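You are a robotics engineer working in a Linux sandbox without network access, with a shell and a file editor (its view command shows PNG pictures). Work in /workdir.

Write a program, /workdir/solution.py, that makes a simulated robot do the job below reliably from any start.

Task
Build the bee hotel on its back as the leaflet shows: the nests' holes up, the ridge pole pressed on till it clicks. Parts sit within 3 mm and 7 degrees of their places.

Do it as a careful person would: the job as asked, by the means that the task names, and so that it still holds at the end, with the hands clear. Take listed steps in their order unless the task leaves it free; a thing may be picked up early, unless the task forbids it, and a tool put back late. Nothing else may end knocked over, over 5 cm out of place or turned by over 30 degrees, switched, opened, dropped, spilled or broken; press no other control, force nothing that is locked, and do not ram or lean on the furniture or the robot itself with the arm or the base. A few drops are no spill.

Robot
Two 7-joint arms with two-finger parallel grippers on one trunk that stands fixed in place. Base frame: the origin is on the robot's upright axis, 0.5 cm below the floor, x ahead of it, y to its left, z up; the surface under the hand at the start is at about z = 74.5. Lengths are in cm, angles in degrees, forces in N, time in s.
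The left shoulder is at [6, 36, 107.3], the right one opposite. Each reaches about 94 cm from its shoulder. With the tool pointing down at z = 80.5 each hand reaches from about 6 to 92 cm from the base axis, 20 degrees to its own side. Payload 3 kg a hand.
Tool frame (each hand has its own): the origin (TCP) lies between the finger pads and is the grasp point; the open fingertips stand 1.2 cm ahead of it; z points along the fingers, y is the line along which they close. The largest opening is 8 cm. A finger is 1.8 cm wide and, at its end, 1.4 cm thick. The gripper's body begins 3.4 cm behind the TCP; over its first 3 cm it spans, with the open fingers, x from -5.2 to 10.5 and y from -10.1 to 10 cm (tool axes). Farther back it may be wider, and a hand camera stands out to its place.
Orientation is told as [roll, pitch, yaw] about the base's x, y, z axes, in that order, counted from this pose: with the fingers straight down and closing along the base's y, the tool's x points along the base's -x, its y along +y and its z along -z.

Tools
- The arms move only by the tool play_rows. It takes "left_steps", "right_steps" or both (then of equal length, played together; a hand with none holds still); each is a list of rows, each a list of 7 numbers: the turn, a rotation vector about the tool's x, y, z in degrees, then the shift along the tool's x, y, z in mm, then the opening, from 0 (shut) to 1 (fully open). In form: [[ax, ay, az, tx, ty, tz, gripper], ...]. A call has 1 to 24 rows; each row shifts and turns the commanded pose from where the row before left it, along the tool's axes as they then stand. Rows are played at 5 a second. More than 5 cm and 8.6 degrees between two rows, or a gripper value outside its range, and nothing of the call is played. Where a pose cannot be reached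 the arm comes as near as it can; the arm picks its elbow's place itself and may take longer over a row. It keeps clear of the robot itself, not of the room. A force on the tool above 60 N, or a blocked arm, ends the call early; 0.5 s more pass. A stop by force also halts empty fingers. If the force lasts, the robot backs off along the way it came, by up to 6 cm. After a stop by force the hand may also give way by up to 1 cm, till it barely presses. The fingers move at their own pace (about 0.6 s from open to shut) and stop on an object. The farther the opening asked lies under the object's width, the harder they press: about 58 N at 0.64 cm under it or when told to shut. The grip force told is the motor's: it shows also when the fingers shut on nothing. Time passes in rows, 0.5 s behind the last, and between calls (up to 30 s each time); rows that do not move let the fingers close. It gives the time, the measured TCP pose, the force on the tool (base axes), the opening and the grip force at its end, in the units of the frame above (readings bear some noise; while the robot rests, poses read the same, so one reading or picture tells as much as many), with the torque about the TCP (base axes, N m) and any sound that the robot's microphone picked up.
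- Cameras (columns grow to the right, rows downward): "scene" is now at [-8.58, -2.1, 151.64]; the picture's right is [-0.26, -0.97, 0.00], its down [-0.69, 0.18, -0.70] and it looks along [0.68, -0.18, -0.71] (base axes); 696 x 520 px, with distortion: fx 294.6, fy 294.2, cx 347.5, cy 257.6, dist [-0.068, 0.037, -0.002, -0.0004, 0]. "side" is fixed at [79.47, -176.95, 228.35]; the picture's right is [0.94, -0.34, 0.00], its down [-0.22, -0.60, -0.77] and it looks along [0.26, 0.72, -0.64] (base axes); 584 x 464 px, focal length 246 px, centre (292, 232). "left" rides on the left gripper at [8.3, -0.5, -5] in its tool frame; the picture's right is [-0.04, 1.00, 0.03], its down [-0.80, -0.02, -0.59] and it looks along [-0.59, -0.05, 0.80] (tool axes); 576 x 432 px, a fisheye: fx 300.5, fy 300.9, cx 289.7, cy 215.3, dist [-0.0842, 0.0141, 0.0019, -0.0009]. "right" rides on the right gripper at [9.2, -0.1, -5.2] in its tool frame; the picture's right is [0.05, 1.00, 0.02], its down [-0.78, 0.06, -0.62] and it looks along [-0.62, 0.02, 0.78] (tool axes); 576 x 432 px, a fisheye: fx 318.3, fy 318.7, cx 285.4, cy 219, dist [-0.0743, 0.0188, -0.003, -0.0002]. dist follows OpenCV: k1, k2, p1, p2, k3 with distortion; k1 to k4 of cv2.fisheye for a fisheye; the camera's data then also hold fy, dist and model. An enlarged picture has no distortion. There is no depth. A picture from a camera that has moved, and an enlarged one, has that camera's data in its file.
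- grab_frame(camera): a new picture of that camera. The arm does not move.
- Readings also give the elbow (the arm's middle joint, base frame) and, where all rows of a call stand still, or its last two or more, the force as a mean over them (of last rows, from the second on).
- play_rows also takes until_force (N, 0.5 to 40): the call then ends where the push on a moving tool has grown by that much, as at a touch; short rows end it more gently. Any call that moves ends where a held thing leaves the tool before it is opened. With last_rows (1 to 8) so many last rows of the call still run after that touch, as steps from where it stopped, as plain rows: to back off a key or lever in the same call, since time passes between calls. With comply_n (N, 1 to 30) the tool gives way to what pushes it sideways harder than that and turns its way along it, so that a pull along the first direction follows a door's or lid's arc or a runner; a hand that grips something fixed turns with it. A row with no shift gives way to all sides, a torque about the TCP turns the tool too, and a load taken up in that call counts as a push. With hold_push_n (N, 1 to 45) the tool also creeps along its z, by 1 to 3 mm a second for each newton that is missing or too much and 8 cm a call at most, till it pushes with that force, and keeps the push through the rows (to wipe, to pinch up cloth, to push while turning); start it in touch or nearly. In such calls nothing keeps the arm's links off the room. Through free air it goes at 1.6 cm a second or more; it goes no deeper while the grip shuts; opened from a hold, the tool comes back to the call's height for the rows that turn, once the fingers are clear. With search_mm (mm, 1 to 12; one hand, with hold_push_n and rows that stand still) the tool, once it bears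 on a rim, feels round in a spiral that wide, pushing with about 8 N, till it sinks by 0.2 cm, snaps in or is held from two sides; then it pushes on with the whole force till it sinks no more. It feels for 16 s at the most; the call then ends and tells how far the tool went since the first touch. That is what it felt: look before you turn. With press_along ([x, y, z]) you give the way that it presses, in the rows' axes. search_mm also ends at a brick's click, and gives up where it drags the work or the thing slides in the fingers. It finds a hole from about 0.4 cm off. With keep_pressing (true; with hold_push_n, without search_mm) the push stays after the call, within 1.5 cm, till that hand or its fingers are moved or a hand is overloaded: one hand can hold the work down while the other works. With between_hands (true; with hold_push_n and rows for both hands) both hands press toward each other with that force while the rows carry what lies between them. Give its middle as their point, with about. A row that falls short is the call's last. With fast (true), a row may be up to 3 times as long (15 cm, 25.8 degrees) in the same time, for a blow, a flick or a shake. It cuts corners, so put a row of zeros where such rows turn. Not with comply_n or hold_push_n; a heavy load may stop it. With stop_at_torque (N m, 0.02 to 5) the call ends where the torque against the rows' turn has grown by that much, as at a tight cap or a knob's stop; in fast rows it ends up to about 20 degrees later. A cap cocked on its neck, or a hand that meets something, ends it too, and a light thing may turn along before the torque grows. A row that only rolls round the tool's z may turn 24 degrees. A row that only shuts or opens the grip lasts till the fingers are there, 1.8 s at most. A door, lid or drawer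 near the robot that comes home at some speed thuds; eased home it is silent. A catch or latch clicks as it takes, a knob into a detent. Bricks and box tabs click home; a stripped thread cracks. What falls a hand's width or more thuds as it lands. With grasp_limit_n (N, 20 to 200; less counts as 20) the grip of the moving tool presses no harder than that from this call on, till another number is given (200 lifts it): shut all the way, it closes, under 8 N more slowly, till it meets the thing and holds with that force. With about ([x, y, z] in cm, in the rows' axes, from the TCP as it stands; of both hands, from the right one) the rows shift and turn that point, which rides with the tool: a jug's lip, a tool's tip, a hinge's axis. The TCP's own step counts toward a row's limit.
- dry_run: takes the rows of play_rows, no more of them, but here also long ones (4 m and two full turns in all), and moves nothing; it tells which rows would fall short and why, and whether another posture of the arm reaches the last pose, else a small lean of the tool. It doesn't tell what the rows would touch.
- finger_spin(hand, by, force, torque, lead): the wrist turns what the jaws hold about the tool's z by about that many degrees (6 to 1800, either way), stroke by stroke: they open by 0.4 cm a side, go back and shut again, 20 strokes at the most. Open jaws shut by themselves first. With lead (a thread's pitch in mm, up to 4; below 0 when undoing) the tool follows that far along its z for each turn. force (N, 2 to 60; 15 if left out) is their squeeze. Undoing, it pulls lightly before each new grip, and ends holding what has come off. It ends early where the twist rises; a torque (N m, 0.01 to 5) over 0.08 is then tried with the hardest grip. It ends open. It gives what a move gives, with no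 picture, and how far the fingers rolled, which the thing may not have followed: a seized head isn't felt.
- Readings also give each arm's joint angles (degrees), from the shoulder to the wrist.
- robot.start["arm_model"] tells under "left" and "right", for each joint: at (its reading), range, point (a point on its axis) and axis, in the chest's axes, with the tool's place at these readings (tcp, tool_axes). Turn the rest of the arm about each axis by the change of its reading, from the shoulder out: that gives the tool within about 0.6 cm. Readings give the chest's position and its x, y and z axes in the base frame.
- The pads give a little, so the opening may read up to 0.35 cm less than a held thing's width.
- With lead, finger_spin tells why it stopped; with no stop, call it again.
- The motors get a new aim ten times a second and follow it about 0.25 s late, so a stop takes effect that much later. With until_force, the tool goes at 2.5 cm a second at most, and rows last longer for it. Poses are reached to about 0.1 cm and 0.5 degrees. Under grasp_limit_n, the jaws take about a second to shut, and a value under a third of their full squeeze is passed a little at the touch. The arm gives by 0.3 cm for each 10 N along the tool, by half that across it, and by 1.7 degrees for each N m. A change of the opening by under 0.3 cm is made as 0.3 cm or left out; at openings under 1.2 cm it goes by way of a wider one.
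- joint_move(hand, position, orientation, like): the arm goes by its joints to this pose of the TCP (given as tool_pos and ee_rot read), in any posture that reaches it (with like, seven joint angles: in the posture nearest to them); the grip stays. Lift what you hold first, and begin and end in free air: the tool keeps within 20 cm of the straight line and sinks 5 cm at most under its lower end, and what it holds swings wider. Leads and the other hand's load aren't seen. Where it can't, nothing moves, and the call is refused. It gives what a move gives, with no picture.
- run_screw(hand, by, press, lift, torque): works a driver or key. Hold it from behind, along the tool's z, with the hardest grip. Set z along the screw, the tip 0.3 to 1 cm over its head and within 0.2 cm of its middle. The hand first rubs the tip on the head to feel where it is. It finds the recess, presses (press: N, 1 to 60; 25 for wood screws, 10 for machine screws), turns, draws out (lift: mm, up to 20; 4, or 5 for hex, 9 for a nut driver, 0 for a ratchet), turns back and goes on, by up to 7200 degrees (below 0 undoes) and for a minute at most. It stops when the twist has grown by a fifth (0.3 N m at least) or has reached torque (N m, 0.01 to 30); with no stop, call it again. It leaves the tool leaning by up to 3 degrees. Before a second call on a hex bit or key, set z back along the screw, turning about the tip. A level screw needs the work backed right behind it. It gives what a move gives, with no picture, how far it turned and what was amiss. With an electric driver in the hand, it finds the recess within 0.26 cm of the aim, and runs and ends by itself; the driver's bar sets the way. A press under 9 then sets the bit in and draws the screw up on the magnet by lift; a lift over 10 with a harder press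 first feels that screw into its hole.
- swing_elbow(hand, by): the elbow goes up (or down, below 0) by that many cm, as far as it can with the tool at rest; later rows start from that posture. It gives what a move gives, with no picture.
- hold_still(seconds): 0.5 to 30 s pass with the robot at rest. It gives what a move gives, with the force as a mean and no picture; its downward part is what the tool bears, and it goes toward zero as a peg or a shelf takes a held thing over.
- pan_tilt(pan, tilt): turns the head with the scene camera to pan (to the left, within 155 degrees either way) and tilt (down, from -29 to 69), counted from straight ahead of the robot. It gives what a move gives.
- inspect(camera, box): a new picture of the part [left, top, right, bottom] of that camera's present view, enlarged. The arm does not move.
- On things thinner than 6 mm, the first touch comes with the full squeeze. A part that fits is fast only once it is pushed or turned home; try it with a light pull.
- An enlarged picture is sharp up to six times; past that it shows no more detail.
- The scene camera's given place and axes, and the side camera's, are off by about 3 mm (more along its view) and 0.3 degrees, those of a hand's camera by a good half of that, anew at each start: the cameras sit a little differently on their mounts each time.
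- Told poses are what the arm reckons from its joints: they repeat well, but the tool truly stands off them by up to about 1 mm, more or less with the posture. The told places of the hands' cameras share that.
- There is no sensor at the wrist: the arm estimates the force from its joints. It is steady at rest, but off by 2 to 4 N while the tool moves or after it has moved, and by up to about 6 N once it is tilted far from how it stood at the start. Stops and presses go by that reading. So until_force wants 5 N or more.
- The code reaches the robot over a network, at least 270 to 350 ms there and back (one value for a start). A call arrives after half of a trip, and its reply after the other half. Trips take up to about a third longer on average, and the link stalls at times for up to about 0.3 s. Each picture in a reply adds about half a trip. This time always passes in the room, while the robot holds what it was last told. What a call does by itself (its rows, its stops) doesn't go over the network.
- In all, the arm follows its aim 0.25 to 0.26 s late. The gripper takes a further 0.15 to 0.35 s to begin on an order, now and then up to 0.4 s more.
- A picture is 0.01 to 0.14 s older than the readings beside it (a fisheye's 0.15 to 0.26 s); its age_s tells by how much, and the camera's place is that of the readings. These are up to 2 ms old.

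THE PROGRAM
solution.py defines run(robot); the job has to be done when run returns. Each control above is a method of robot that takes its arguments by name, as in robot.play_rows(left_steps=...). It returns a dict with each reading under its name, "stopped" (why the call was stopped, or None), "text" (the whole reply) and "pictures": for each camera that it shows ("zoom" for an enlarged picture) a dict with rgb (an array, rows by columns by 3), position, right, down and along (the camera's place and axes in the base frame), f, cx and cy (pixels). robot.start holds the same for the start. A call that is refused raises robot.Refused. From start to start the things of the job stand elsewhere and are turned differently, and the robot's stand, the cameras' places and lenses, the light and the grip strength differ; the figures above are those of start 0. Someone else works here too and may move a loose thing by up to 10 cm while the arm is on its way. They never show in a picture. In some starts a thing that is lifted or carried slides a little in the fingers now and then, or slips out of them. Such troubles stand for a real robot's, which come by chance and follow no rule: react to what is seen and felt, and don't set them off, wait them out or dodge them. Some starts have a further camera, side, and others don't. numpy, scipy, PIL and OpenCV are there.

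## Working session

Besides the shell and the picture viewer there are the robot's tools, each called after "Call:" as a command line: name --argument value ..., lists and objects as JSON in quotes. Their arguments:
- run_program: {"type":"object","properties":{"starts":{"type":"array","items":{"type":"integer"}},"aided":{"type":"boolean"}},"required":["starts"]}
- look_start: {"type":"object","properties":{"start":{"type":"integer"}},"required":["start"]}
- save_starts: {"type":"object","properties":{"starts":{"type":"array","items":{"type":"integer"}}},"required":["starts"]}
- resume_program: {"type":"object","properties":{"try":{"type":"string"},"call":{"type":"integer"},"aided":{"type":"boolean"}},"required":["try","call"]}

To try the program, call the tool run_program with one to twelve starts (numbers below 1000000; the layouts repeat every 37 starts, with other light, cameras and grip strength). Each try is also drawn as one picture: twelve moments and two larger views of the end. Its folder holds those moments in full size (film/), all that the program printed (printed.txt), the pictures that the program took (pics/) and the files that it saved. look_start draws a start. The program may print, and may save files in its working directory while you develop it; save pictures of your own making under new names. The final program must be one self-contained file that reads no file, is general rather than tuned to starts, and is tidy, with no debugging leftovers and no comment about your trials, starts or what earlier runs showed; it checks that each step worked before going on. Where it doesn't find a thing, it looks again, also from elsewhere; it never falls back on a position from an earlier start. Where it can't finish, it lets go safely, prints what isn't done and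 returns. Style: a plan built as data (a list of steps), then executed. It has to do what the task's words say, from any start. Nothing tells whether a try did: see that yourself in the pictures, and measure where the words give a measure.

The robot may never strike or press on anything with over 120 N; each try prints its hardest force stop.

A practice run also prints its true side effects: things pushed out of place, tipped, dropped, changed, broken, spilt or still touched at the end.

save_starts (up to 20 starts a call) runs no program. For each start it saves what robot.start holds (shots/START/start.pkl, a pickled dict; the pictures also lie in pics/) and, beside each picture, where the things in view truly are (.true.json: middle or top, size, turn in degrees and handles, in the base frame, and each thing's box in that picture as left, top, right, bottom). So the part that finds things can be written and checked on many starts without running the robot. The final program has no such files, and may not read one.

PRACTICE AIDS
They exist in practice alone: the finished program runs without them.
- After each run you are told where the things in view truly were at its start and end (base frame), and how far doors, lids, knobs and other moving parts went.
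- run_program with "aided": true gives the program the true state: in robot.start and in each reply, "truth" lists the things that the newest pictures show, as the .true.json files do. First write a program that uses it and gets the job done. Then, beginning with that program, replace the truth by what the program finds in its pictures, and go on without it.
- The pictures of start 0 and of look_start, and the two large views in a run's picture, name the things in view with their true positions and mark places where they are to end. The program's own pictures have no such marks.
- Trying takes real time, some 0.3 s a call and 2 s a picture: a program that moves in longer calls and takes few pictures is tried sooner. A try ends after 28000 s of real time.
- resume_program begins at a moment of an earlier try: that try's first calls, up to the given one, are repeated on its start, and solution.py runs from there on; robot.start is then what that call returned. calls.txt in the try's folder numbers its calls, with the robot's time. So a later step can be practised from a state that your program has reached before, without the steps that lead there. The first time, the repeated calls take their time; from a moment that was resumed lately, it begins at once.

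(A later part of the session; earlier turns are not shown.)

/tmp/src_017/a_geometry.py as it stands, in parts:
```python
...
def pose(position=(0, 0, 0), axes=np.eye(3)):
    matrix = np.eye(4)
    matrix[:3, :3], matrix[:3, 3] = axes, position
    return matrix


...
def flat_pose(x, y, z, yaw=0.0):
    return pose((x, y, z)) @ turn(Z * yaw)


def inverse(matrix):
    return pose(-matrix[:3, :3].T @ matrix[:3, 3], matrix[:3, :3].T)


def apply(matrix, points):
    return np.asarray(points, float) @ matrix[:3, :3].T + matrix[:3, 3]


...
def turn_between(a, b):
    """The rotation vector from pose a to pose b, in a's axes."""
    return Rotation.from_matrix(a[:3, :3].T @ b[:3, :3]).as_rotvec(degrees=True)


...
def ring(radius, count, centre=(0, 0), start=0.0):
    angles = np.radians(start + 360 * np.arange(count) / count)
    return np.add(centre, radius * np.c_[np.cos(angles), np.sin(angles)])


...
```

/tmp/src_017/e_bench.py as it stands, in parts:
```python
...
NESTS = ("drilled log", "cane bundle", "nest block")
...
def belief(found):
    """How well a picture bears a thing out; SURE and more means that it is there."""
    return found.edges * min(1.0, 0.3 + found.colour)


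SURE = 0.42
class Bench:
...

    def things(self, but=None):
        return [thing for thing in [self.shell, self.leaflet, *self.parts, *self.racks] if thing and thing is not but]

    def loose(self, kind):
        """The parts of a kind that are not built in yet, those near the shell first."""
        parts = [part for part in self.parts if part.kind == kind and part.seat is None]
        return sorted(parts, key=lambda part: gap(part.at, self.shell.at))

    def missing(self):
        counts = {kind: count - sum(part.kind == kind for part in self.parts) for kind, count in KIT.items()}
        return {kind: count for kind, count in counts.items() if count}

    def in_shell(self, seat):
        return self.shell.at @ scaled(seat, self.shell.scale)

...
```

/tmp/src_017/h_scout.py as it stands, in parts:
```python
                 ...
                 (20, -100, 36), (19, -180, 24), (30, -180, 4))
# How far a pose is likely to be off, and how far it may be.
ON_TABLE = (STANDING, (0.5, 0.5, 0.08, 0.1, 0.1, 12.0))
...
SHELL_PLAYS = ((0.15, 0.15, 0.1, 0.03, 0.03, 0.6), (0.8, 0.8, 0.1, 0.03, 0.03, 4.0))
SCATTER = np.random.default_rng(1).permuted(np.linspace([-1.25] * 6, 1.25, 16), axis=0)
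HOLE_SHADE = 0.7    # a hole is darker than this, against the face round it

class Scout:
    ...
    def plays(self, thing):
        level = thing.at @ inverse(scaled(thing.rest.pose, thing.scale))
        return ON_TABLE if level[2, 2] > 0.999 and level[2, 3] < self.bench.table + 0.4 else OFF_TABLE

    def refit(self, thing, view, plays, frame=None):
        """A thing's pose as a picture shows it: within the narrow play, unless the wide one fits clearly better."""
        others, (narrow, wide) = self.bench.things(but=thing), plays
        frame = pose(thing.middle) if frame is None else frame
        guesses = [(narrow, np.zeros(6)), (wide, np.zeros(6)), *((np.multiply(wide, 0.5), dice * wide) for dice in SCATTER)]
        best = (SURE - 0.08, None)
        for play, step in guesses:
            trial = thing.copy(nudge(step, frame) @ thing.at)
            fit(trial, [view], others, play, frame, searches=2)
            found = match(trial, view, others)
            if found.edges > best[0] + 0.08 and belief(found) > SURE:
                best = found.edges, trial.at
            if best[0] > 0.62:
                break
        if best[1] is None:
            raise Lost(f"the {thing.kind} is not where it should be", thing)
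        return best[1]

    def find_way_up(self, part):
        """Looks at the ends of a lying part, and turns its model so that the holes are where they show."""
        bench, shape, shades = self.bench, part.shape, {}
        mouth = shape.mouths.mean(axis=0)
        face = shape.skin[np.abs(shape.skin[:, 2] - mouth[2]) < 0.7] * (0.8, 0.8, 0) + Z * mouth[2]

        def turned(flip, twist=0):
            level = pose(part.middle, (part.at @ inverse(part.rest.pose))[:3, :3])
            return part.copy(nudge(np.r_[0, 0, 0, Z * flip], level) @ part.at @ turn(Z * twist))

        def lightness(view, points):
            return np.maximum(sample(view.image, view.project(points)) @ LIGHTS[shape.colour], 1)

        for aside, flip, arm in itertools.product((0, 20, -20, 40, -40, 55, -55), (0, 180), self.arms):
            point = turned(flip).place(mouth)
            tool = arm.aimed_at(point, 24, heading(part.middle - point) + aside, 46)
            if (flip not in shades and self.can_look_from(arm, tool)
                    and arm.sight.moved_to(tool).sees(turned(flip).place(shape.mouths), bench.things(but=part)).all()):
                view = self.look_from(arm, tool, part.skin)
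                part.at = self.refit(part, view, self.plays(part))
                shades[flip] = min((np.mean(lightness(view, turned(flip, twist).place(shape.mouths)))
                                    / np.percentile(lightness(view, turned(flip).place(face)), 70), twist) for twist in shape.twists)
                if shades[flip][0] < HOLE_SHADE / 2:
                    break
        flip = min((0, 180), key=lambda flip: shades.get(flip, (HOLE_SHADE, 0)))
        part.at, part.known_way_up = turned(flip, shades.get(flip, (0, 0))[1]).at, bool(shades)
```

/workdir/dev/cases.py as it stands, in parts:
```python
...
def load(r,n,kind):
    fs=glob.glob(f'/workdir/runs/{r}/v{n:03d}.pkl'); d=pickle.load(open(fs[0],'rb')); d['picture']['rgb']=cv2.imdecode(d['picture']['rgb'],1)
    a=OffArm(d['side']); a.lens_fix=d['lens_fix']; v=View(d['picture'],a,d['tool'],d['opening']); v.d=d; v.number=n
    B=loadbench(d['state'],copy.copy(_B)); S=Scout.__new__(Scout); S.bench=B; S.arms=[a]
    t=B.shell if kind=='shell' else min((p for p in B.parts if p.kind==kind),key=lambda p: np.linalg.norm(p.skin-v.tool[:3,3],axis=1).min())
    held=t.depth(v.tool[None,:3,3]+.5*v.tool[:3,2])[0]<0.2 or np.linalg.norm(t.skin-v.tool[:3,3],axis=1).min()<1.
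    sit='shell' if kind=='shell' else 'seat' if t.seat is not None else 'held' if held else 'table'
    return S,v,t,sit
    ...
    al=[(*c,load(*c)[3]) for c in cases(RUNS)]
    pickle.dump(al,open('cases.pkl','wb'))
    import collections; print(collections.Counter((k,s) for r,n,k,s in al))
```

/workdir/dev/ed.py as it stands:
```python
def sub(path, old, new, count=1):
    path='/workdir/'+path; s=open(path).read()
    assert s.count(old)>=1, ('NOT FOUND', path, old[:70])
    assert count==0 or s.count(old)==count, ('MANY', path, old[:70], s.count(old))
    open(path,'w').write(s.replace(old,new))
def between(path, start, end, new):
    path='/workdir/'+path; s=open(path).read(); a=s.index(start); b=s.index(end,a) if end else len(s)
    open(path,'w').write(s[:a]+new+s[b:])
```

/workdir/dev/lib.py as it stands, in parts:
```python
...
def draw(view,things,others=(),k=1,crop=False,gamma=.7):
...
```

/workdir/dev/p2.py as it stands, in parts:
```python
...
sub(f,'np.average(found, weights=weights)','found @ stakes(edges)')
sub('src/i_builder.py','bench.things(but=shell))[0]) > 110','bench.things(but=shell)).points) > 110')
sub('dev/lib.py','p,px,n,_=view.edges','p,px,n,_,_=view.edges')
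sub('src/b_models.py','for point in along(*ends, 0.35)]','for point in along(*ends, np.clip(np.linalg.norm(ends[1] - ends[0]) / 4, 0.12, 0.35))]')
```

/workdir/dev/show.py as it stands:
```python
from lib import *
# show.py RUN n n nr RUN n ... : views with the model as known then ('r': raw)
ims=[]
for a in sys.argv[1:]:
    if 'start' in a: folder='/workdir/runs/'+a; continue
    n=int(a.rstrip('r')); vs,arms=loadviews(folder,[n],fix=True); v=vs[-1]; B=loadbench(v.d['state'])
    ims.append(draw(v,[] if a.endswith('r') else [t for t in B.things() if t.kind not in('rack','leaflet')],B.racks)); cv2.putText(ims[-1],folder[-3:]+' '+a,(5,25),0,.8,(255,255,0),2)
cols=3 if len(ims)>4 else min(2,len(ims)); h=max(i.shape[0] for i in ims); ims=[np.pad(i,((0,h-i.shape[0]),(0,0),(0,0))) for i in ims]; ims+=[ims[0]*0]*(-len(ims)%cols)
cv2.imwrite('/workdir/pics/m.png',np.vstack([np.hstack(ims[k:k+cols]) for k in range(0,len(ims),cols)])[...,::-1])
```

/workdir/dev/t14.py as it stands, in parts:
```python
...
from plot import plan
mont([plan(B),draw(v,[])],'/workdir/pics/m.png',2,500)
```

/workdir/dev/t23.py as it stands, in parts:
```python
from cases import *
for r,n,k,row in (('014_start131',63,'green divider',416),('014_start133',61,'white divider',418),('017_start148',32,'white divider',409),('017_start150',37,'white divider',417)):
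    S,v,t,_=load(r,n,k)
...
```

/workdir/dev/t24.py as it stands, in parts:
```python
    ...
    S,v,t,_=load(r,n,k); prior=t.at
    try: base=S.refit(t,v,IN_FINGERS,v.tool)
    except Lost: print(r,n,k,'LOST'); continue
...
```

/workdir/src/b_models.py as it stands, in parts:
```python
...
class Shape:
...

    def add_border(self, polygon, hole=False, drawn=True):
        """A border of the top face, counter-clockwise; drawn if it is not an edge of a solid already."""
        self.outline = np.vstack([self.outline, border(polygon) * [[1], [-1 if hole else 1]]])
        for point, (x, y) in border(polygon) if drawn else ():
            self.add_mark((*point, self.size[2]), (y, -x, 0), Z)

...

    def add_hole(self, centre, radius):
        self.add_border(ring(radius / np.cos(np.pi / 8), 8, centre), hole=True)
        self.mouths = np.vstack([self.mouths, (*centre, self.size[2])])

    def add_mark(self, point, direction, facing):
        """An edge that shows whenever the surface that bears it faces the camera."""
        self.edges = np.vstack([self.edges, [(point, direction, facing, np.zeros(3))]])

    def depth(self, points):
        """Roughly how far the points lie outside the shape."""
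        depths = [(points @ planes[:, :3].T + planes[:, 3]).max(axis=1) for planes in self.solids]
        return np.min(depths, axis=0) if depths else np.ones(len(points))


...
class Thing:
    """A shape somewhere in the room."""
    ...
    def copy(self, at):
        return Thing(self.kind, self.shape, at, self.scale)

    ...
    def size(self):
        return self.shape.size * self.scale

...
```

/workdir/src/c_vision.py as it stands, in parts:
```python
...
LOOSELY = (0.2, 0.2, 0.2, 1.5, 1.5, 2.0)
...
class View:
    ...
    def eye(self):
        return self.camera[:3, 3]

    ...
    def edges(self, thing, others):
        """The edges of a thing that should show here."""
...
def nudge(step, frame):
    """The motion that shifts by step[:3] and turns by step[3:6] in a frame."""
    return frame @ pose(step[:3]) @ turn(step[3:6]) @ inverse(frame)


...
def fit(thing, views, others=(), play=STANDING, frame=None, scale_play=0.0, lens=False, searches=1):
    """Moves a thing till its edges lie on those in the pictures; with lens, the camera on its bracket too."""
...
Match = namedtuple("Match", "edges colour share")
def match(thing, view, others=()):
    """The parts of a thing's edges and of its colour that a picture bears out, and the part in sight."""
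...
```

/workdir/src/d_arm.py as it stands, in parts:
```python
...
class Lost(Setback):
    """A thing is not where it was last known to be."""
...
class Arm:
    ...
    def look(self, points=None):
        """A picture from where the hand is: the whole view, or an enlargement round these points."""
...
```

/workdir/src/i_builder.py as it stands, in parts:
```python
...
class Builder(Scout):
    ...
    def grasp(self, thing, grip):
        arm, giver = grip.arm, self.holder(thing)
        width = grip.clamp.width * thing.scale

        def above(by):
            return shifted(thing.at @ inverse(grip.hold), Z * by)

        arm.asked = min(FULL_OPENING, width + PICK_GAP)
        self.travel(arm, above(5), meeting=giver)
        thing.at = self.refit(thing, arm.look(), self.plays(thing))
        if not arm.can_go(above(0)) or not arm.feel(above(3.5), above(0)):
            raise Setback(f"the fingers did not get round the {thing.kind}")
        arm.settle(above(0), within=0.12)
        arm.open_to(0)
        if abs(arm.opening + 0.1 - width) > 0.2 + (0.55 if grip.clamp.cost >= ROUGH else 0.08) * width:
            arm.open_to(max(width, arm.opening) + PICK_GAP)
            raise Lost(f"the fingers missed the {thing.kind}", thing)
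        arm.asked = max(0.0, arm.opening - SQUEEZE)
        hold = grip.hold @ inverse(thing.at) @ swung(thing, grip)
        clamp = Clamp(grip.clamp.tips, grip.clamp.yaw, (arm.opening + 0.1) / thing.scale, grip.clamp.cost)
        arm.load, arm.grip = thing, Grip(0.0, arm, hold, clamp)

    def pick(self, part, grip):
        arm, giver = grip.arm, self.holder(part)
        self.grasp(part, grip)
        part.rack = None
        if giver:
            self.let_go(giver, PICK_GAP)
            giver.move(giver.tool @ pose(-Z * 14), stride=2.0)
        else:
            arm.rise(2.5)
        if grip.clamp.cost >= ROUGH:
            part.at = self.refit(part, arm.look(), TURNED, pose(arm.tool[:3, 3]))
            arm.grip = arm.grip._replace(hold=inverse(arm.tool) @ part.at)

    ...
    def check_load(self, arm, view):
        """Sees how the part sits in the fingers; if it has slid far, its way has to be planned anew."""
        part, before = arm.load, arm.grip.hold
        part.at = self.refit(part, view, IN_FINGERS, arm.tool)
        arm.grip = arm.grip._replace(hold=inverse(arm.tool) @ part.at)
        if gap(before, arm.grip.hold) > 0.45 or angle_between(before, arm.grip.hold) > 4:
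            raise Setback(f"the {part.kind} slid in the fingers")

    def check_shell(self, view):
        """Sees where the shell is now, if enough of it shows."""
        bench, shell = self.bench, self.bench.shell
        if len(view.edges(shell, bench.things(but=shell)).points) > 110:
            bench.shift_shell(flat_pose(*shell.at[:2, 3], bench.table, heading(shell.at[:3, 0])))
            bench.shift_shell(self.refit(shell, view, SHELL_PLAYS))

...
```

```bash
cd /workdir/dev && cat > p3.py <<'E'
from ed import *
f='src/h_scout.py'
between(f,'# How far a pose is likely','SCATTER =','''# How far a pose is likely to be off, how far it may be, and the match that ends the search at once.
Plays = namedtuple("Plays", "narrow wide enough")
ON_TABLE = Plays((0.25, 0.25, 0.15, 0.1, 0.1, 3.0), (0.6, 0.6, 0.2, 0.1, 0.1, 12.0), 0.72)
OFF_TABLE = Plays(LOOSELY, (0.4, 0.4, 0.4, 3.0, 3.0, 10.0), 0.72)
IN_FINGERS = Plays((0.12, 0.04, 0.08, 0.3, 0.5, 1.0), (0.5, 0.12, 0.5, 0.7, 5.0, 3.0), 0.92)
TURNED = Plays(LOOSELY, (0.8, 0.8, 0.5, 5.0, 5.0, 20.0), 0.8)
IN_SEAT = Plays((0.08, 0.08, 0.06, 0.3, 0.3, 1.5), (0.2, 0.2, 1.2, 2.0, 2.0, 10.0), 0.7)
SHELL_PLAYS = Plays((0.15, 0.15, 0.15, 0.03, 0.03, 0.6), (0.8, 0.8, 0.2, 0.03, 0.03, 4.0), 0.62)
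''')
between(f,'    def refit','    def find_way_up','''    def refit(self, thing, views, plays, frame=None):
        """A thing's pose as some pictures show it: within the narrow play, unless the wide one fits clearly better."""
        others, frame = self.bench.things(but=thing), pose(thing.middle) if frame is None else frame
        guesses = [(np.zeros(6), [plays.narrow]), (np.zeros(6), [plays.wide, np.multiply(plays.wide, 0.3)]),
                   *((dice * plays.wide, [np.multiply(plays.wide, 0.5), np.multiply(plays.wide, 0.3)]) for dice in SCATTER)]
        best = (0.0, None)
        for count, (step, stages) in enumerate(guesses):
            trial = thing.copy(nudge(step, frame) @ thing.at)
            for play in stages:
                fit(trial, views, others, play, frame, searches=3 - len(stages))
            found = Match(*np.mean([match(trial, view, others) for view in views], axis=0))
            if found.edges > best[0] + MARGIN and belief(found) > SURE:
                best = found.edges, trial.at
            if best[0] > max(0.55, plays.enough - 0.05 * count):
                break
        if best[1] is None:
            raise Lost(f"the {thing.kind} is not where it should be", thing)
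        return best[1]

''')
sub(f,'HOLE_SHADE = 0.7 ','MARGIN = float(os.environ.get("MARGIN", 0.05))\nHOLE_SHADE = 0.7 ')
sub(f,'self.refit(part, view,','self.refit(part, [view],')
g='src/i_builder.py'
sub(g,'self.refit(thing, arm.look(),','self.refit(thing, [arm.look()],')
sub(g,'self.refit(part, arm.look(),','self.refit(part, [arm.look()],')
sub(g,'self.refit(shell, view,','self.refit(shell, [view],')
sub(g,'self.refit(part, view,','self.refit(part, [view],',2)
sub('dev/t24.py','S.refit(t,v,','S.refit(t,[v],',2)
E
python p3.py; (python t24.py roof,pole,gable,nest 2 > /tmp/a.txt & python t24.py cane,log 5 > /tmp/b.txt; wait; cat /tmp/a.txt /tmp/b.txt)
```

```text
115 50 nest b [-0.01 -0.02  0.04 -0.05  0.17  0.02] [0.95 0.95 0.98] [0.04 0.04 0.04 0.02]
131 67 nest b [-0.03  0.02  0.47 -0.04 -0.2   0.42] [0.92 0.94 0.96] [0.04 0.01 0.   0.  ]
131 127 gable  [-0.28 -0.17  0.02  1.18  0.64 -6.  ] [0.95 0.97 0.88] [0.03 0.03 0.03 0.02]
131 129 gable  [ 0.01 -0.03 -0.03  0.02  0.16 -0.12] [0.96 1.   0.81] [0.04 0.04 0.03 0.04]
131 133 roof b [-0.   -0.    0.01 -0.09 -0.02 -0.08] [0.9  1.   0.96] [0.02 0.02 0.02 0.02]
131 137 roof b [-0.   -0.03 -0.03 -0.   -0.13 -0.02] [0.84 1.   1.  ] [0.02 0.02 0.02 0.03]
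131 143 ridge  [ 0.    0.01  0.03 -0.08 -0.    0.23] [0.74 0.91 0.94] [0.18 0.19 0.18 0.19]
133 73 nest b [-0.17  0.04  0.11 -0.22  0.82 -0.13] [0.85 0.94 0.98] [0.02 0.02 0.02 0.02]
133 109 gable  [ 0.11  0.16  0.07  0.1  -0.05 -5.47] [0.86 0.95 0.81] [0.01 0.05 0.01 0.09]
133 111 gable  [-0.01 -0.01 -0.01 -0.01  0.06 -0.06] [0.94 0.95 0.81] [0.01 0.04 0.01 0.  ]
133 144 gable  [ 0.07  0.19 -0.03  0.09  0.02 -4.9 ] [0.86 1.   1.  ] [0.05 0.05 0.05 0.04]
133 146 gable  [ 0.02  0.   -0.01 -0.03  0.16 -0.74] [0.9 1.  1. ] [0.05 0.01 0.01 0.01]
133 158 gable  [ 0.    0.02  0.   -0.01 -0.16 -0.27] [0.9 1.  1. ] [0.01 0.01 0.06 0.04]
150 53 nest b [ 0.04 -0.    0.03 -0.06  0.16  0.3 ] [0.89 0.95 0.99] [0.02 0.01 0.02 0.02]
150 119 gable  [-0.01  0.01 -0.02 -0.07  0.1  -0.63] [0.88 0.99 0.91] [0.06 0.04 0.05 0.05]
150 123 roof b [-0.08  0.02  0.02  0.01 -0.27  0.47] [0.76 1.   1.  ] [0.13 0.12 0.13 0.13]
150 127 roof b [-0.02 -0.04  0.02  0.03 -0.16  0.25] [0.81 1.   1.  ] [0.1  0.1  0.12 0.11]
150 133 ridge  [-1.19 -0.04 -0.73 -0.04 -0.17  1.05] [0.88 1.   0.46] [0.1  0.07 0.02 0.05]
150 136 ridge  [-0.01  0.01 -0.08  0.02  3.71  0.21] [0.88 0.98 0.98] [0.01 0.03 0.01 0.01]
150 139 ridge  [ 0.15  0.05 -0.07  0.03 -0.88  0.89] [0.79 1.   0.82] [0.02 0.09 0.06 0.07]
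151 60 nest b [ 0.05  0.02 -0.09 -0.02  0.27  0.09] [0.83 1.   1.  ] [0.06 0.06 0.06 0.06]
151 96 gable  [-0.03 -0.02 -0.    0.15 -0.02  0.15] [0.93 0.68 0.99] [0.05 0.05 0.05 0.05]
151 100 roof b [ 0.04  0.02  0.08  0.34 -1.31  0.29] [0.92 1.   0.91] [0.03 0.02 0.01 0.02]
151 104 roof b [-0.06  0.01  0.05  0.15 -0.05  0.24] [0.79 1.   0.91] [0.13 0.1  0.09 0.11]
151 106 roof b [ 0.07  0.01 -0.03  0.06 -0.02 -0.13] [0.79 1.   0.91] [0.06 0.04 0.05 0.07]
151 112 ridge  [-0.04 -0.01 -0.02 -0.   -0.13 -0.64] [0.85 0.98 0.81] [0.05 0.09 0.06 0.07]
151 115 ridge  [-0.02  0.01  0.01 -0.03 -0.26  0.08] [0.69 1.   0.81] [0.03 0.04 0.08 0.03]
153 52 nest b [ 0.04 -0.01 -0.03  0.07 -0.03 -0.05] [0.94 0.95 0.99] [0.03 0.03 0.03 0.03]
158 53 nest b [-0.01  0.04 -0.09 -0.09  0.37  0.49] [0.87 0.95 1.  ] [0.05 0.05 0.09 0.05]
nest block 28 median 0.03  >.15: 0.00  >.3: 0.00 lost 0.00
gable block 36 median 0.04  >.15: 0.00  >.3: 0.00 lost 0.00
roof board 28 median 0.06  >.15: 0.00  >.3: 0.00 lost 0.00
ridge pole 24 median 0.06  >.15: 0.17  >.3: 0.00 lost 0.00
83.72823691368103
115 54 cane b [-0.05 -0.01  0.01  0.04  0.04  0.01] [0.97 1.   0.99] [0.08 0.02 0.02 0.02]
115 63 cane b [ 0.    0.03  0.   -0.02 -0.01  0.25] [0.97 1.   0.98] [0.03 0.   0.   0.  ]
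115 136 drille [ 0.05 -0.02 -0.04 -0.32  0.26  2.39] [0.85 1.   0.97] [0.01 0.01 0.01 0.01]
131 75 cane b [-0.08  0.    0.04 -0.12 -0.08  0.03] [0.94 0.99 0.95] [0.04 0.04 0.04 0.04]
131 84 cane b [-0.   -0.    0.   -0.05 -0.03 -0.01] [0.97 0.98 0.95] [0.01 0.01 0.01 0.01]
131 95 drille [-0.09  0.    0.01 -0.13 -0.02 -0.04] [0.82 1.   0.98] [0.09 0.03 0.04 0.03]
133 77 cane b [-0.03  0.02  0.1  -0.12 -0.45  0.31] [0.9  0.56 1.  ] [0.03 0.03 0.02 0.01]
133 86 cane b [-0.01  0.02  0.   -0.01  0.08  0.23] [0.89 1.   0.99] [0.01 0.05 0.03 0.01]
133 97 drille [ 0.01  0.03 -0.07 -0.13  0.15 -0.14] [0.72 1.   1.  ] [0.03 0.03 0.03 0.03]
133 106 drille [-0.04 -0.01 -0.02  0.1  -0.06  0.04] [0.71 1.   1.  ] [0.02 0.01 0.02 0.02]
150 62 cane b [-0.    0.    0.03 -0.01  0.06  0.04] [0.96 0.75 1.  ] [0.02 0.01 0.03 0.16]
150 84 cane b [-0.07  0.   -0.02  0.04 -0.04  0.46] [0.89 0.82 0.99] [0.02 0.02 0.02 0.02]
150 93 drille [-0.02  0.02  0.02 -0.04 -0.    0.05] [0.74 1.   0.98] [0.01 0.02 0.02 0.05]
150 116 drille [ 0.02 -0.01  0.01  0.05 -0.02 -0.43] [0.81 1.   0.97] [0.01 0.02 0.01 0.02]
151 68 cane b [-0.04  0.04 -0.04  0.05  0.    0.31] [0.83 1.   1.  ] [0.68 0.01 0.01 0.02]
151 77 cane b [ 0.05 -0.01 -0.02  0.05  0.04 -0.1 ] [0.71 1.   1.  ] [0.04 0.04 0.04 0.04]
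151 88 drille [-0.01  0.03 -0.05 -0.01 -0.3  -0.18] [0.71 1.   1.  ] [0.02 0.02 0.02 0.02]
153 67 cane b [ 0.04  0.01 -0.06 -0.13  0.57 -0.07] [0.96 0.93 1.  ] [0.01 0.   0.   0.06]
153 100 cane b [-0.16 -0.03  0.17 -1.11  0.41 -0.28] [0.87 0.92 0.98] [0.08 0.02 0.02 0.02]
153 109 drille [ 0.03  0.   -0.01 -0.01  0.    0.02] [0.65 1.   0.97] [0.02 0.03 0.02 0.03]
158 57 cane b [-0.07  0.01 -0.05  0.06  0.37 -0.92] [0.79 0.93 1.  ] [0.05 0.01 0.03 0.01]
158 66 cane b [ 0.01  0.   -0.01 -0.04  0.2  -0.07] [0.88 0.93 1.  ] [0.04 0.04 0.04 0.04]
158 77 drille [-0.01  0.05 -0.04 -0.14 -0.06  0.15] [0.71 1.   0.97] [0.03 0.02 0.03 0.02]
158 86 drille [-0.06 -0.    0.03  0.02 -0.29  0.96] [0.73 1.   0.96] [0.01 0.02 0.01 0.02]
cane bundle 56 median 0.02  >.15: 0.04  >.3: 0.02 lost 0.00
drilled log 40 median 0.02  >.15: 0.00  >.3: 0.00 lost 0.00
86.20868444442749
```

```bash
cd /workdir && grep -v settled runs/017_start151/log.txt | grep -B9 -A14 "!! build v105" | cut -c1-220;  grep -v settled runs/017_start151/log.txt | grep -B12 -A1 "!! build v54" | cut -c1-220; cd dev; cat > t22.py <<'E'
from cases import *
ims=[]
for r,n,k in (('017_start151',100,'roof board'),('017_start151',105,'roof board'),('017_start150',123,'roof board'),('017_start150',139,'ridge pole')):
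    S,v,t,_=load(r,n,k); im=draw(v,[t],[],k=2.4)[:,450:930].copy(); cv2.putText(im,r[-3:]+' %d'%n,(5,25),0,.8,(255,255,0),2); ims.append(im)
cv2.imwrite('/workdir/pics/m.png',np.hstack(ims)[...,::-1])
E
python t22.py
```

```text
[1227| 972]     play l 0  (69.97 36.14 82.36|yaw -78.8 tilt 0.1) F [-0.3  0.1  0.1] open 1.48  
[1230| 974]   hop [69.97 36.12 81.69] ('seat', 'left', 'cost 0.0 short 0.00', 'pitch -0', '(-5.84 10.46 1.40|yaw 32.0 tilt 0.0)')
[1239| 981]   refit roof board v104 [-0.07  0.    0.05] [0.1 0.  0.2] [0.88 1.   0.91] 117
[1240| 981]   refit shell v104 [-0.04  0.    0.06] [ 0.   0.  -0.2] [0.8  0.82 0.23] 230
[1247| 987]     play l 19 {'until_force': 8.0} (53.33 -14.57 86.26|yaw -43.3 tilt 0.4) F [-1.5 -0.6 -0.3] open 1.48  
[1248| 987]   refit roof board v105 [-0.07  0.    0.01] [-0.1 -0.1  0.1] [0.84 1.   0.91] 118
[1250| 987]   refit shell v105 [-0.25  1.27 -0.02] [ 0.   0.  -0.2] [0.47 0.82 0.15] 154
[1263| 993]     play l 8 {'until_force': 6} (53.24 -13.15 85.45|yaw -43.3 tilt 0.1) F [-1.4 -0.6  0.2] open 1.48 TOUCH 
[1315|1011]     play l 5 {'hold_push_n': 9, 'search_mm': 3} (53.22 -13.37 85.45|yaw -44.7 tilt 0.2) F [ 0.4 -1.6  6.7] open 1.48  {'the left tool went since the first touch': [-0.01, -0.28, -0.01]}
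[1315|1011] !! build v105 Setback the roof board did not find its way in
[1315|1011] !!! RECOVER Setback the roof board did not find its way in
[1319|1012]     play l 0  (53.22 -13.37 85.45|yaw -44.7 tilt 0.2) F [ 0.7 -1.6  6.7] open 1.48  
[1324|1016]     play r 0  (34.13 -58.03 113.03|yaw 0.1 tilt 0.1) F [-0.8  0.3 -0.1] open 4.79  
[1324|1016] STEP [15] roof board
[1324|1016]   hop [ 53.26 -13.41  87.76] ('seat', 'left', 'cost 0.7 short 0.00', 'pitch -0', '(-5.84 10.46 1.40|yaw -148.0 tilt 0.0)')
[1334|1023]   refit roof board v106 [ 0.04  0.01 -0.05] [ 0.   0.2 -0.2] [0.86 1.   0.91] 119
[1335|1023]   refit shell v106 [ 0.77 -0.67  0.  ] [-0.  0.  3.] [0.68 1.   0.51] 202
[1342|1030]     play l 20 {'until_force': 8.0} (54.43 -14.50 86.12|yaw 139.3 tilt 0.1) F [-0.1 -0.6 -1.8] open 1.48  
[1343|1030]   refit roof board v107 [ 0.    0.01 -0.02] [-0.1  0.1 -0.1] [0.84 1.   0.9 ] 119
[1344|1030]   refit shell v107 [-0.08 -0.03  0.01] [-0.   0.   0.1] [0.71 0.96 0.34] 152
[1353|1036]     play l 8 {'until_force': 6} (54.64 -14.26 85.23|yaw 139.3 tilt 0.2) F [0.5 0.3 1. ] open 1.48 TOUCH 
[1369|1041]     play l 5 {'hold_push_n': 9, 'search_mm': 3} (54.76 -14.41 82.93|yaw 138.6 tilt 0.1) F [-1.2  0.5  0.7] open 1.48 it sank and bears again, or is held from two sides {'the left tool went since the first tou
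[1369|1041]   let go at (-6.27 10.81 1.51|yaw -148.7 tilt 0.2) F [-1.2  0.5  0.7]
[1372|1042]     play l 0  (54.77 -14.40 82.93|yaw 138.7 tilt 0.1) F [-1.2  0.4  0.1] open 2.16  
[ 574| 422]     play r 0  (53.36 16.85 79.10|yaw 82.1 tilt 0.2) F [ 0.  -0.2  0.7] open 0.65  
[ 577| 423]   hop [53.36 16.79 80.03] ('seat', 'right', 'cost 0.0 short 0.00', 'pitch -0', '(-2.40 0.00 1.40|yaw -90.0 tilt 0.0)')
[ 584| 427]   refit green divider v53 [-0.02  0.03  0.24] [-0.1  2.8  0. ] [0.72 1.   1.  ] 85
[ 585| 427]   refit shell v53 [-0.05  0.04  0.16] [-0.   0.   0.2] [0.79 0.97 0.77] 358
[ 590| 431]     play r 8 {'until_force': 8.0} (64.34 -7.86 85.25|yaw 14.8 tilt 2.7) F [0.5 0.  1.5] open 0.65  
[ 591| 431]   refit green divider v54 [ 0.   -0.03  0.  ] [ 0.  0. -0.] [0.78 1.   1.  ] 110
[ 591| 431]   refit shell v54 [ 0.05 -0.01  0.15] [-0.   0.  -0.1] [0.81 0.94 0.65] 373
[ 601| 438]     play r 8 {'until_force': 6} (64.47 -7.76 84.55|yaw 14.4 tilt 2.5) F [ 0.  -0.3 -0.1] open 0.65 TOUCH 
[ 611| 444]     play r 5 {'hold_push_n': 9, 'search_mm': 3} (64.62 -7.76 82.65|yaw 14.9 tilt 5.6) F [-0.7 -0.1  2.1] open 0.65 it sank and bears again, or is held from two sides {'the right tool went since the first touc
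[ 614| 445]     play r 10 {'until_force': 12} (64.66 -7.68 82.63|yaw 14.9 tilt 5.6) F [-0.1 -0.5  2. ] open 0.65 TOUCH 
[ 653| 463]     play r 5 {'hold_push_n': 15, 'search_mm': 2} (64.72 -7.89 82.47|yaw 15.2 tilt 5.3) F [0.3 3.5 7. ] open 0.65  {'the right tool went since the first touch': [0.07, -0.18, -0.17]}
[ 691| 480]     play r 5 {'hold_push_n': 30, 'search_mm': 2} (64.58 -7.62 82.41|yaw 15.5 tilt 5.4) F [ 0.6 -0.5  6.7] open 0.65  {'the right tool went since the first touch': [-0.12, 0.22, -0.02]}
[ 691| 480] !! build v54 Setback the green divider stuck on its way down
[ 691| 480] !!! RECOVER Setback the green divider stuck on its way down
```

View /workdir/pics/m.png

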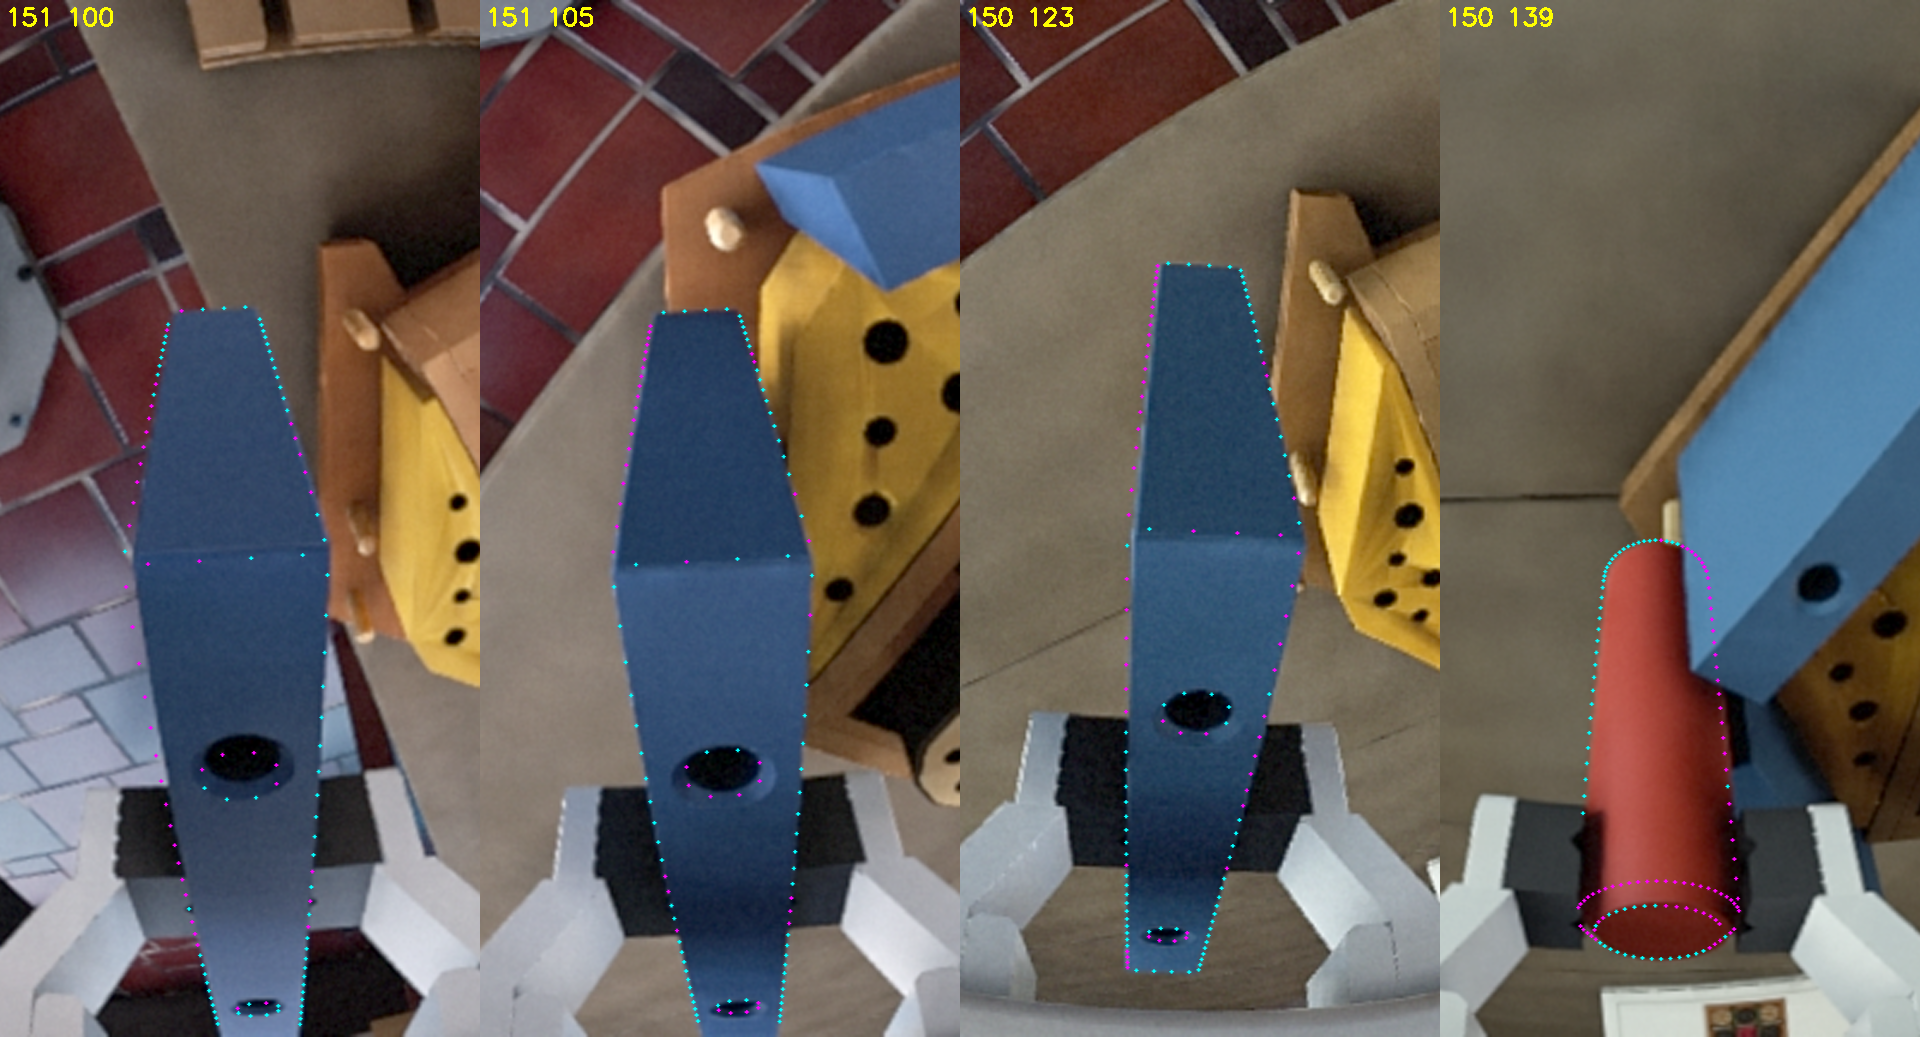

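```bash
cd /workdir/dev && cat > p4.py <<'E'
from ed import *
sub('src/b_models.py','''    def depth(self, points):
        """Roughly how''','''    def joined(self, other, seat, drawn):
        """This shape with another one fixed to it, whose edges are drawn too or only hide."""
        whole = copy.copy(self)
        whole.solids = self.solids + [planes @ inverse(seat) for planes in other.solids]
        whole.corners = np.vstack([self.corners, apply(seat, other.corners)])
        if drawn:
            whole.edges = np.vstack([self.edges, other.edges @ seat[:3, :3].T + np.outer((1, 0, 0, 0), seat[:3, 3])])
        return whole

    def depth(self, points):
        """Roughly how''')
sub('src/e_bench.py','''    def things(self, but=None):
        return [thing for thing in [self.shell, self.leaflet, *self.parts, *self.racks] if thing and thing is not but]
''','''    def things(self, but=None):
        things = [thing for thing in [self.shell, self.leaflet, *self.parts, *self.racks] if thing and thing is not but]
        if but and but.kind == "hotel":
            return [thing for thing in things if thing.seat is None and thing is not self.shell]
        return things

    def hotel(self):
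        """The shell with what is built in, as one thing; the nests sit too loosely to go by."""
        shape = self.shell.shape
        for part in self.parts:
            if part.seat is not None:
                shape = shape.joined(part.shape, part.seat, drawn=part.kind not in NESTS)
        return Thing("hotel", shape, self.shell.at, self.shell.scale)
''')
sub('src/b_models.py','''    def add_border(self, polygon, hole=False, drawn=True):''','''    def add_border(self, polygon, hole=False, drawn=True, sunk=0.0):''')
sub('src/b_models.py','self.add_mark((*point, self.size[2]), (y, -x, 0), Z)','self.add_mark((*point, self.size[2] - sunk), (y, -x, 0), Z)')
sub('src/b_models.py','''    def add_hole(self, centre, radius):
        self.add_border(ring(radius / np.cos(np.pi / 8), 8, centre), hole=True)''','''    def add_hole(self, centre, radius, sunk=0.0):
        self.add_border(ring(radius / np.cos(np.pi / 8), 8, centre), hole=True, sunk=sunk)''')
E
python p4.py
cat > t25.py <<'E'
# shell refit, alone or as the hotel, from perturbed guesses
from cases import *
al=pickle.load(open('cases.pkl','rb')); rng=np.random.default_rng(0)
sel=[c for c in al if c[3]=='shell']; E=[]; t0=time.time(); M=[]
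for r,n,k,s in sel[::int(sys.argv[2])]:
    S,v,t,_=load(r,n,k); B=S.bench; built=sum(p.seat is not None for p in B.parts)
    if built<int(sys.argv[3]): continue
    if sys.argv[1]=='hotel': t=B.hotel()
    prior=t.at; rel=lambda a,b:(lambda d: np.r_[d[:3,3],turn_between(np.eye(4),d)[2]])(inverse(a)@b)
    try: base=S.refit(t,[v],SHELL_PLAYS)
    except Lost: print(r,n,built,'LOST'); continue
    errs=[]
    for _ in range(2):
        t.at=prior@flat_pose(*rng.normal(size=2)*.3,0,rng.normal()*1.2)
        try: errs.append(np.linalg.norm(apply(S.refit(t,[v],SHELL_PLAYS),(0,10,3))-apply(base,(0,10,3))))
        except Lost: errs.append(9.)
    m=match(t.copy(base),v,B.things(but=t)); M.append(m.edges)
    E+=errs
    if max(errs)>.08 or m.edges<.6 or np.abs(rel(prior,base)[:2]).max()>.2: print(r[-3:],n,built,rel(prior,base),np.array(m),len(v.edges(t.copy(base),B.things(but=t)).points),np.array(errs))
e=np.array(E); print(sys.argv[1],len(e),'median %.2f  >.08: %.2f  >.3: %.2f lost %.2f'%(np.median(e),np.mean(e>.08),np.mean(e>.3),np.mean(e>8)),np.percentile(M,[0,10,50,90]),time.time()-t0)
E
(python t25.py shell 1 11 > /tmp/a.txt & python t25.py hotel 1 11 > /tmp/b.txt; wait; cat /tmp/a.txt /tmp/b.txt)
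```

```text
131 136 15 [0.06 0.04 0.01 0.14] [0.66 0.96 0.34] 197 [0.07 0.09]
131 137 15 [-1.04 -0.01 -0.04 -0.06] [0.63 1.   0.27] 145 [1.08 0.95]
133 110 13 [-0.01  0.02  0.02  0.16] [0.79 0.78 0.12] 113 [0.09 0.01]
014_start133 145 13 LOST
014_start133 157 13 LOST
014_start133 158 13 LOST
150 123 14 [-0.02  0.02 -0.02  0.2 ] [0.65 1.   0.4 ] 216 [0.02 0.15]
150 124 14 [ 0.03  0.14  0.03 -0.26] [0.71 0.96 0.31] 168 [0.01 0.25]
150 125 15 [-0.01  0.06  0.01 -0.15] [0.65 0.94 0.42] 229 [0.14 0.11]
150 127 15 [ 0.02 -0.24 -0.02  0.1 ] [0.67 1.   0.58] 198 [0.06 0.02]
150 128 15 [ 0.    0.02 -0.   -0.06] [0.69 0.96 0.32] 158 [0.06 0.11]
017_start151 97 13 LOST
151 101 14 [ 0.02  0.03  0.   -0.07] [0.77 0.96 0.32] 157 [0.03 0.11]
151 102 15 [-0.22  0.49  0.01 -1.13] [0.64 0.97 0.4 ] 174 [0. 0.]
151 104 15 [ 0.01  0.04  0.02 -0.15] [0.72 0.82 0.23] 231 [0.09 0.06]
017_start151 105 15 LOST
151 106 15 [-0.84 -0.59  0.03  3.  ] [0.62 1.   0.51] 199 [0.01 0.  ]
151 107 15 [-0.    0.08  0.01  0.11] [0.57 0.96 0.34] 155 [0.01 0.05]
017_start153 117 12 LOST
shell 156 median 0.02  >.08: 0.07  >.3: 0.01 lost 0.00 [0.57 0.66 0.75 0.82] 89.34503626823425
131 138 16 [-0.03 -0.02  0.02  0.08] [0.53 1.   0.75] 599 [0.02 0.03]
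131 144 16 [-0.02 -0.04 -0.05  0.02] [0.59 0.8  0.53] 426 [0.01 0.01]
133 110 13 [-0.    0.02  0.03  0.21] [0.58 0.78 0.23] 229 [0.01 0.05]
014_start133 145 13 LOST
014_start133 157 13 LOST
133 158 13 [ 0.03  1.02 -0.01  0.01] [0.44 1.   0.4 ] 253 [0. 0.]
150 127 15 [ 0.03 -0.25 -0.04  0.2 ] [0.71 0.97 0.97] 646 [0.01 0.03]
150 138 16 [-0.04  0.01  0.01  0.04] [0.59 0.92 1.  ] 728 [0.02 0.02]
150 139 16 [ 0.03 -0.02  0.01 -0.02] [0.57 0.9  0.87] 534 [0.03 0.01]
150 140 17 [-0.07 -0.06  0.01 -0.03] [0.57 0.91 1.  ] 768 [0.01 0.01]
151 88 11 [-0.05 -0.08  0.11  0.31] [0.6  0.82 0.81] 508 [0.02 0.01]
017_start151 97 13 LOST
151 102 15 [-0.17  0.45  0.08 -0.9 ] [0.62 0.96 0.93] 535 [0.04 0.03]
017_start151 105 15 LOST
151 106 15 [-0.83 -0.6   0.02  3.01] [0.71 1.   0.83] 647 [0.   0.07]
151 108 16 [-0.01 -0.1   0.02  0.7 ] [0.58 0.93 0.87] 560 [0.02 0.01]
151 114 16 [-0.05 -0.01  0.04 -0.02] [0.51 0.95 0.88] 710 [0.04 0.04]
151 115 16 [-0.04  0.03  0.08  0.22] [0.58 0.92 0.65] 495 [0.04 0.01]
151 116 17 [-0.02 -0.04  0.09 -0.04] [0.56 0.95 0.87] 727 [0.01 0.  ]
hotel 160 median 0.01  >.08: 0.00  >.3: 0.00 lost 0.00 [0.44 0.58 0.67 0.76] 193.98608708381653
```

```bash
cd /workdir/dev && python show.py 017_start151 97 105 104 101 102 014_start133 145; grep -v settled ../runs/017_start151/log.txt | grep -B9 -A14 "shell v101" | cut -c1-220
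```

```text
[1153| 920]   hop [64.79 34.95 79.27] ('seat', 'left', 'cost 0.0 short 0.00', 'pitch 0', '(5.84 10.46 1.40|yaw -32.0 tilt 0.0)')
[1156| 925]   refit roof board v99 [ 0.07  0.14 -0.  ] [ 0.5  0.  -0.3] [0.86 0.98 1.  ] 102
[1159| 929]     play l 11 {'until_force': 8.0} (64.81 35.07 82.40|yaw -78.9 tilt 0.4) F [-0.5  0.2  0. ] open 2.84  
[1161| 931]     play l 0  (64.81 35.07 82.39|yaw -78.9 tilt 0.4) F [-0.3  0.2 -0.2] open 1.48  
[1163| 933]   hop [64.8  35.08 81.71] ('seat', 'left', 'cost 0.0 short 0.00', 'pitch 0', '(5.84 10.46 1.40|yaw -32.0 tilt 0.0)')
[1170| 938]   refit roof board v100 [-0.01  0.02  0.04] [ 0.1 -0.2  0.2] [0.88 0.98 0.91] 117
[1170| 938]   refit shell v100 [ 0.03 -0.09  0.01] [0. 0. 0.] [0.74 0.97 0.43] 229
[1177| 944]     play l 19 {'until_force': 8.0} (50.69 -2.40 86.21|yaw -106.1 tilt 0.3) F [-0.4 -0.8  0. ] open 1.48  
[1179| 944]   refit roof board v101 [ 0.04 -0.03  0.02] [-0.  -0.1  0. ] [0.86 1.   0.91] 117
[1179| 944]   refit shell v101 [-0.03  0.01  0.  ] [-0.   0.  -0.1] [0.8  0.96 0.32] 156
[1186| 948]     play l 8 {'until_force': 6} (50.98 -2.48 85.34|yaw -106.1 tilt 0.3) F [ 1.2 -0.2  0.7] open 1.48 TOUCH 
[1203| 954]     play l 5 {'hold_push_n': 9, 'search_mm': 3} (50.68 -2.58 83.03|yaw -106.2 tilt 0.3) F [ 0.   0.4 -0.2] open 1.48 it sank and bears again, or is held from two sides {'the left tool went since the first tou
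[1206| 955]     play l 1 {'until_force': 12} (50.68 -2.60 83.03|yaw -106.1 tilt 0.3) F [-1.4  1.6  4.8] open 1.48  
[1206| 955]   let go at (6.09 11.32 1.53|yaw -31.8 tilt 0.5) F [-1.4  1.6  4.8]
[1211| 957]     play l 0  (50.69 -2.60 83.03|yaw -106.2 tilt 0.3) F [-0.7  0.4 -0.6] open 2.16  
[1216| 960]   refit shell v102 [-0.4  -0.31  0.05] [ 0. -0. -1.] [0.58 0.97 0.39] 170
[1216| 960]   refit roof board v102 [-0.   -0.06 -0.  ] [0.1 0.  1. ] [0.82 0.98 1.  ] 102
[1216| 960]   proud -0.00
[1216| 960] STEP [15] roof board
[1216| 960]   hop [69.96 36.11 79.27] ('seat', 'left', 'cost 0.0 short 0.00', 'pitch 0', '(-5.84 10.46 1.40|yaw 32.0 tilt 0.0)')
[1222| 966]   refit roof board v103 [ 0.03  0.03 -0.05] [ 0.1 -0.  -0.5] [0.87 0.98 1.  ] 102
[1225| 971]     play l 12 {'until_force': 8.0} (69.97 36.11 82.41|yaw -78.8 tilt 0.2) F [-0.1 -0.3  0.3] open 2.88  
[1227| 972]     play l 0  (69.97 36.14 82.36|yaw -78.8 tilt 0.1) F [-0.3  0.1  0.1] open 1.48  
[1230| 974]   hop [69.97 36.12 81.69] ('seat', 'left', 'cost 0.0 short 0.00', 'pitch -0', '(-5.84 10.46 1.40|yaw 32.0 tilt 0.0)')
```

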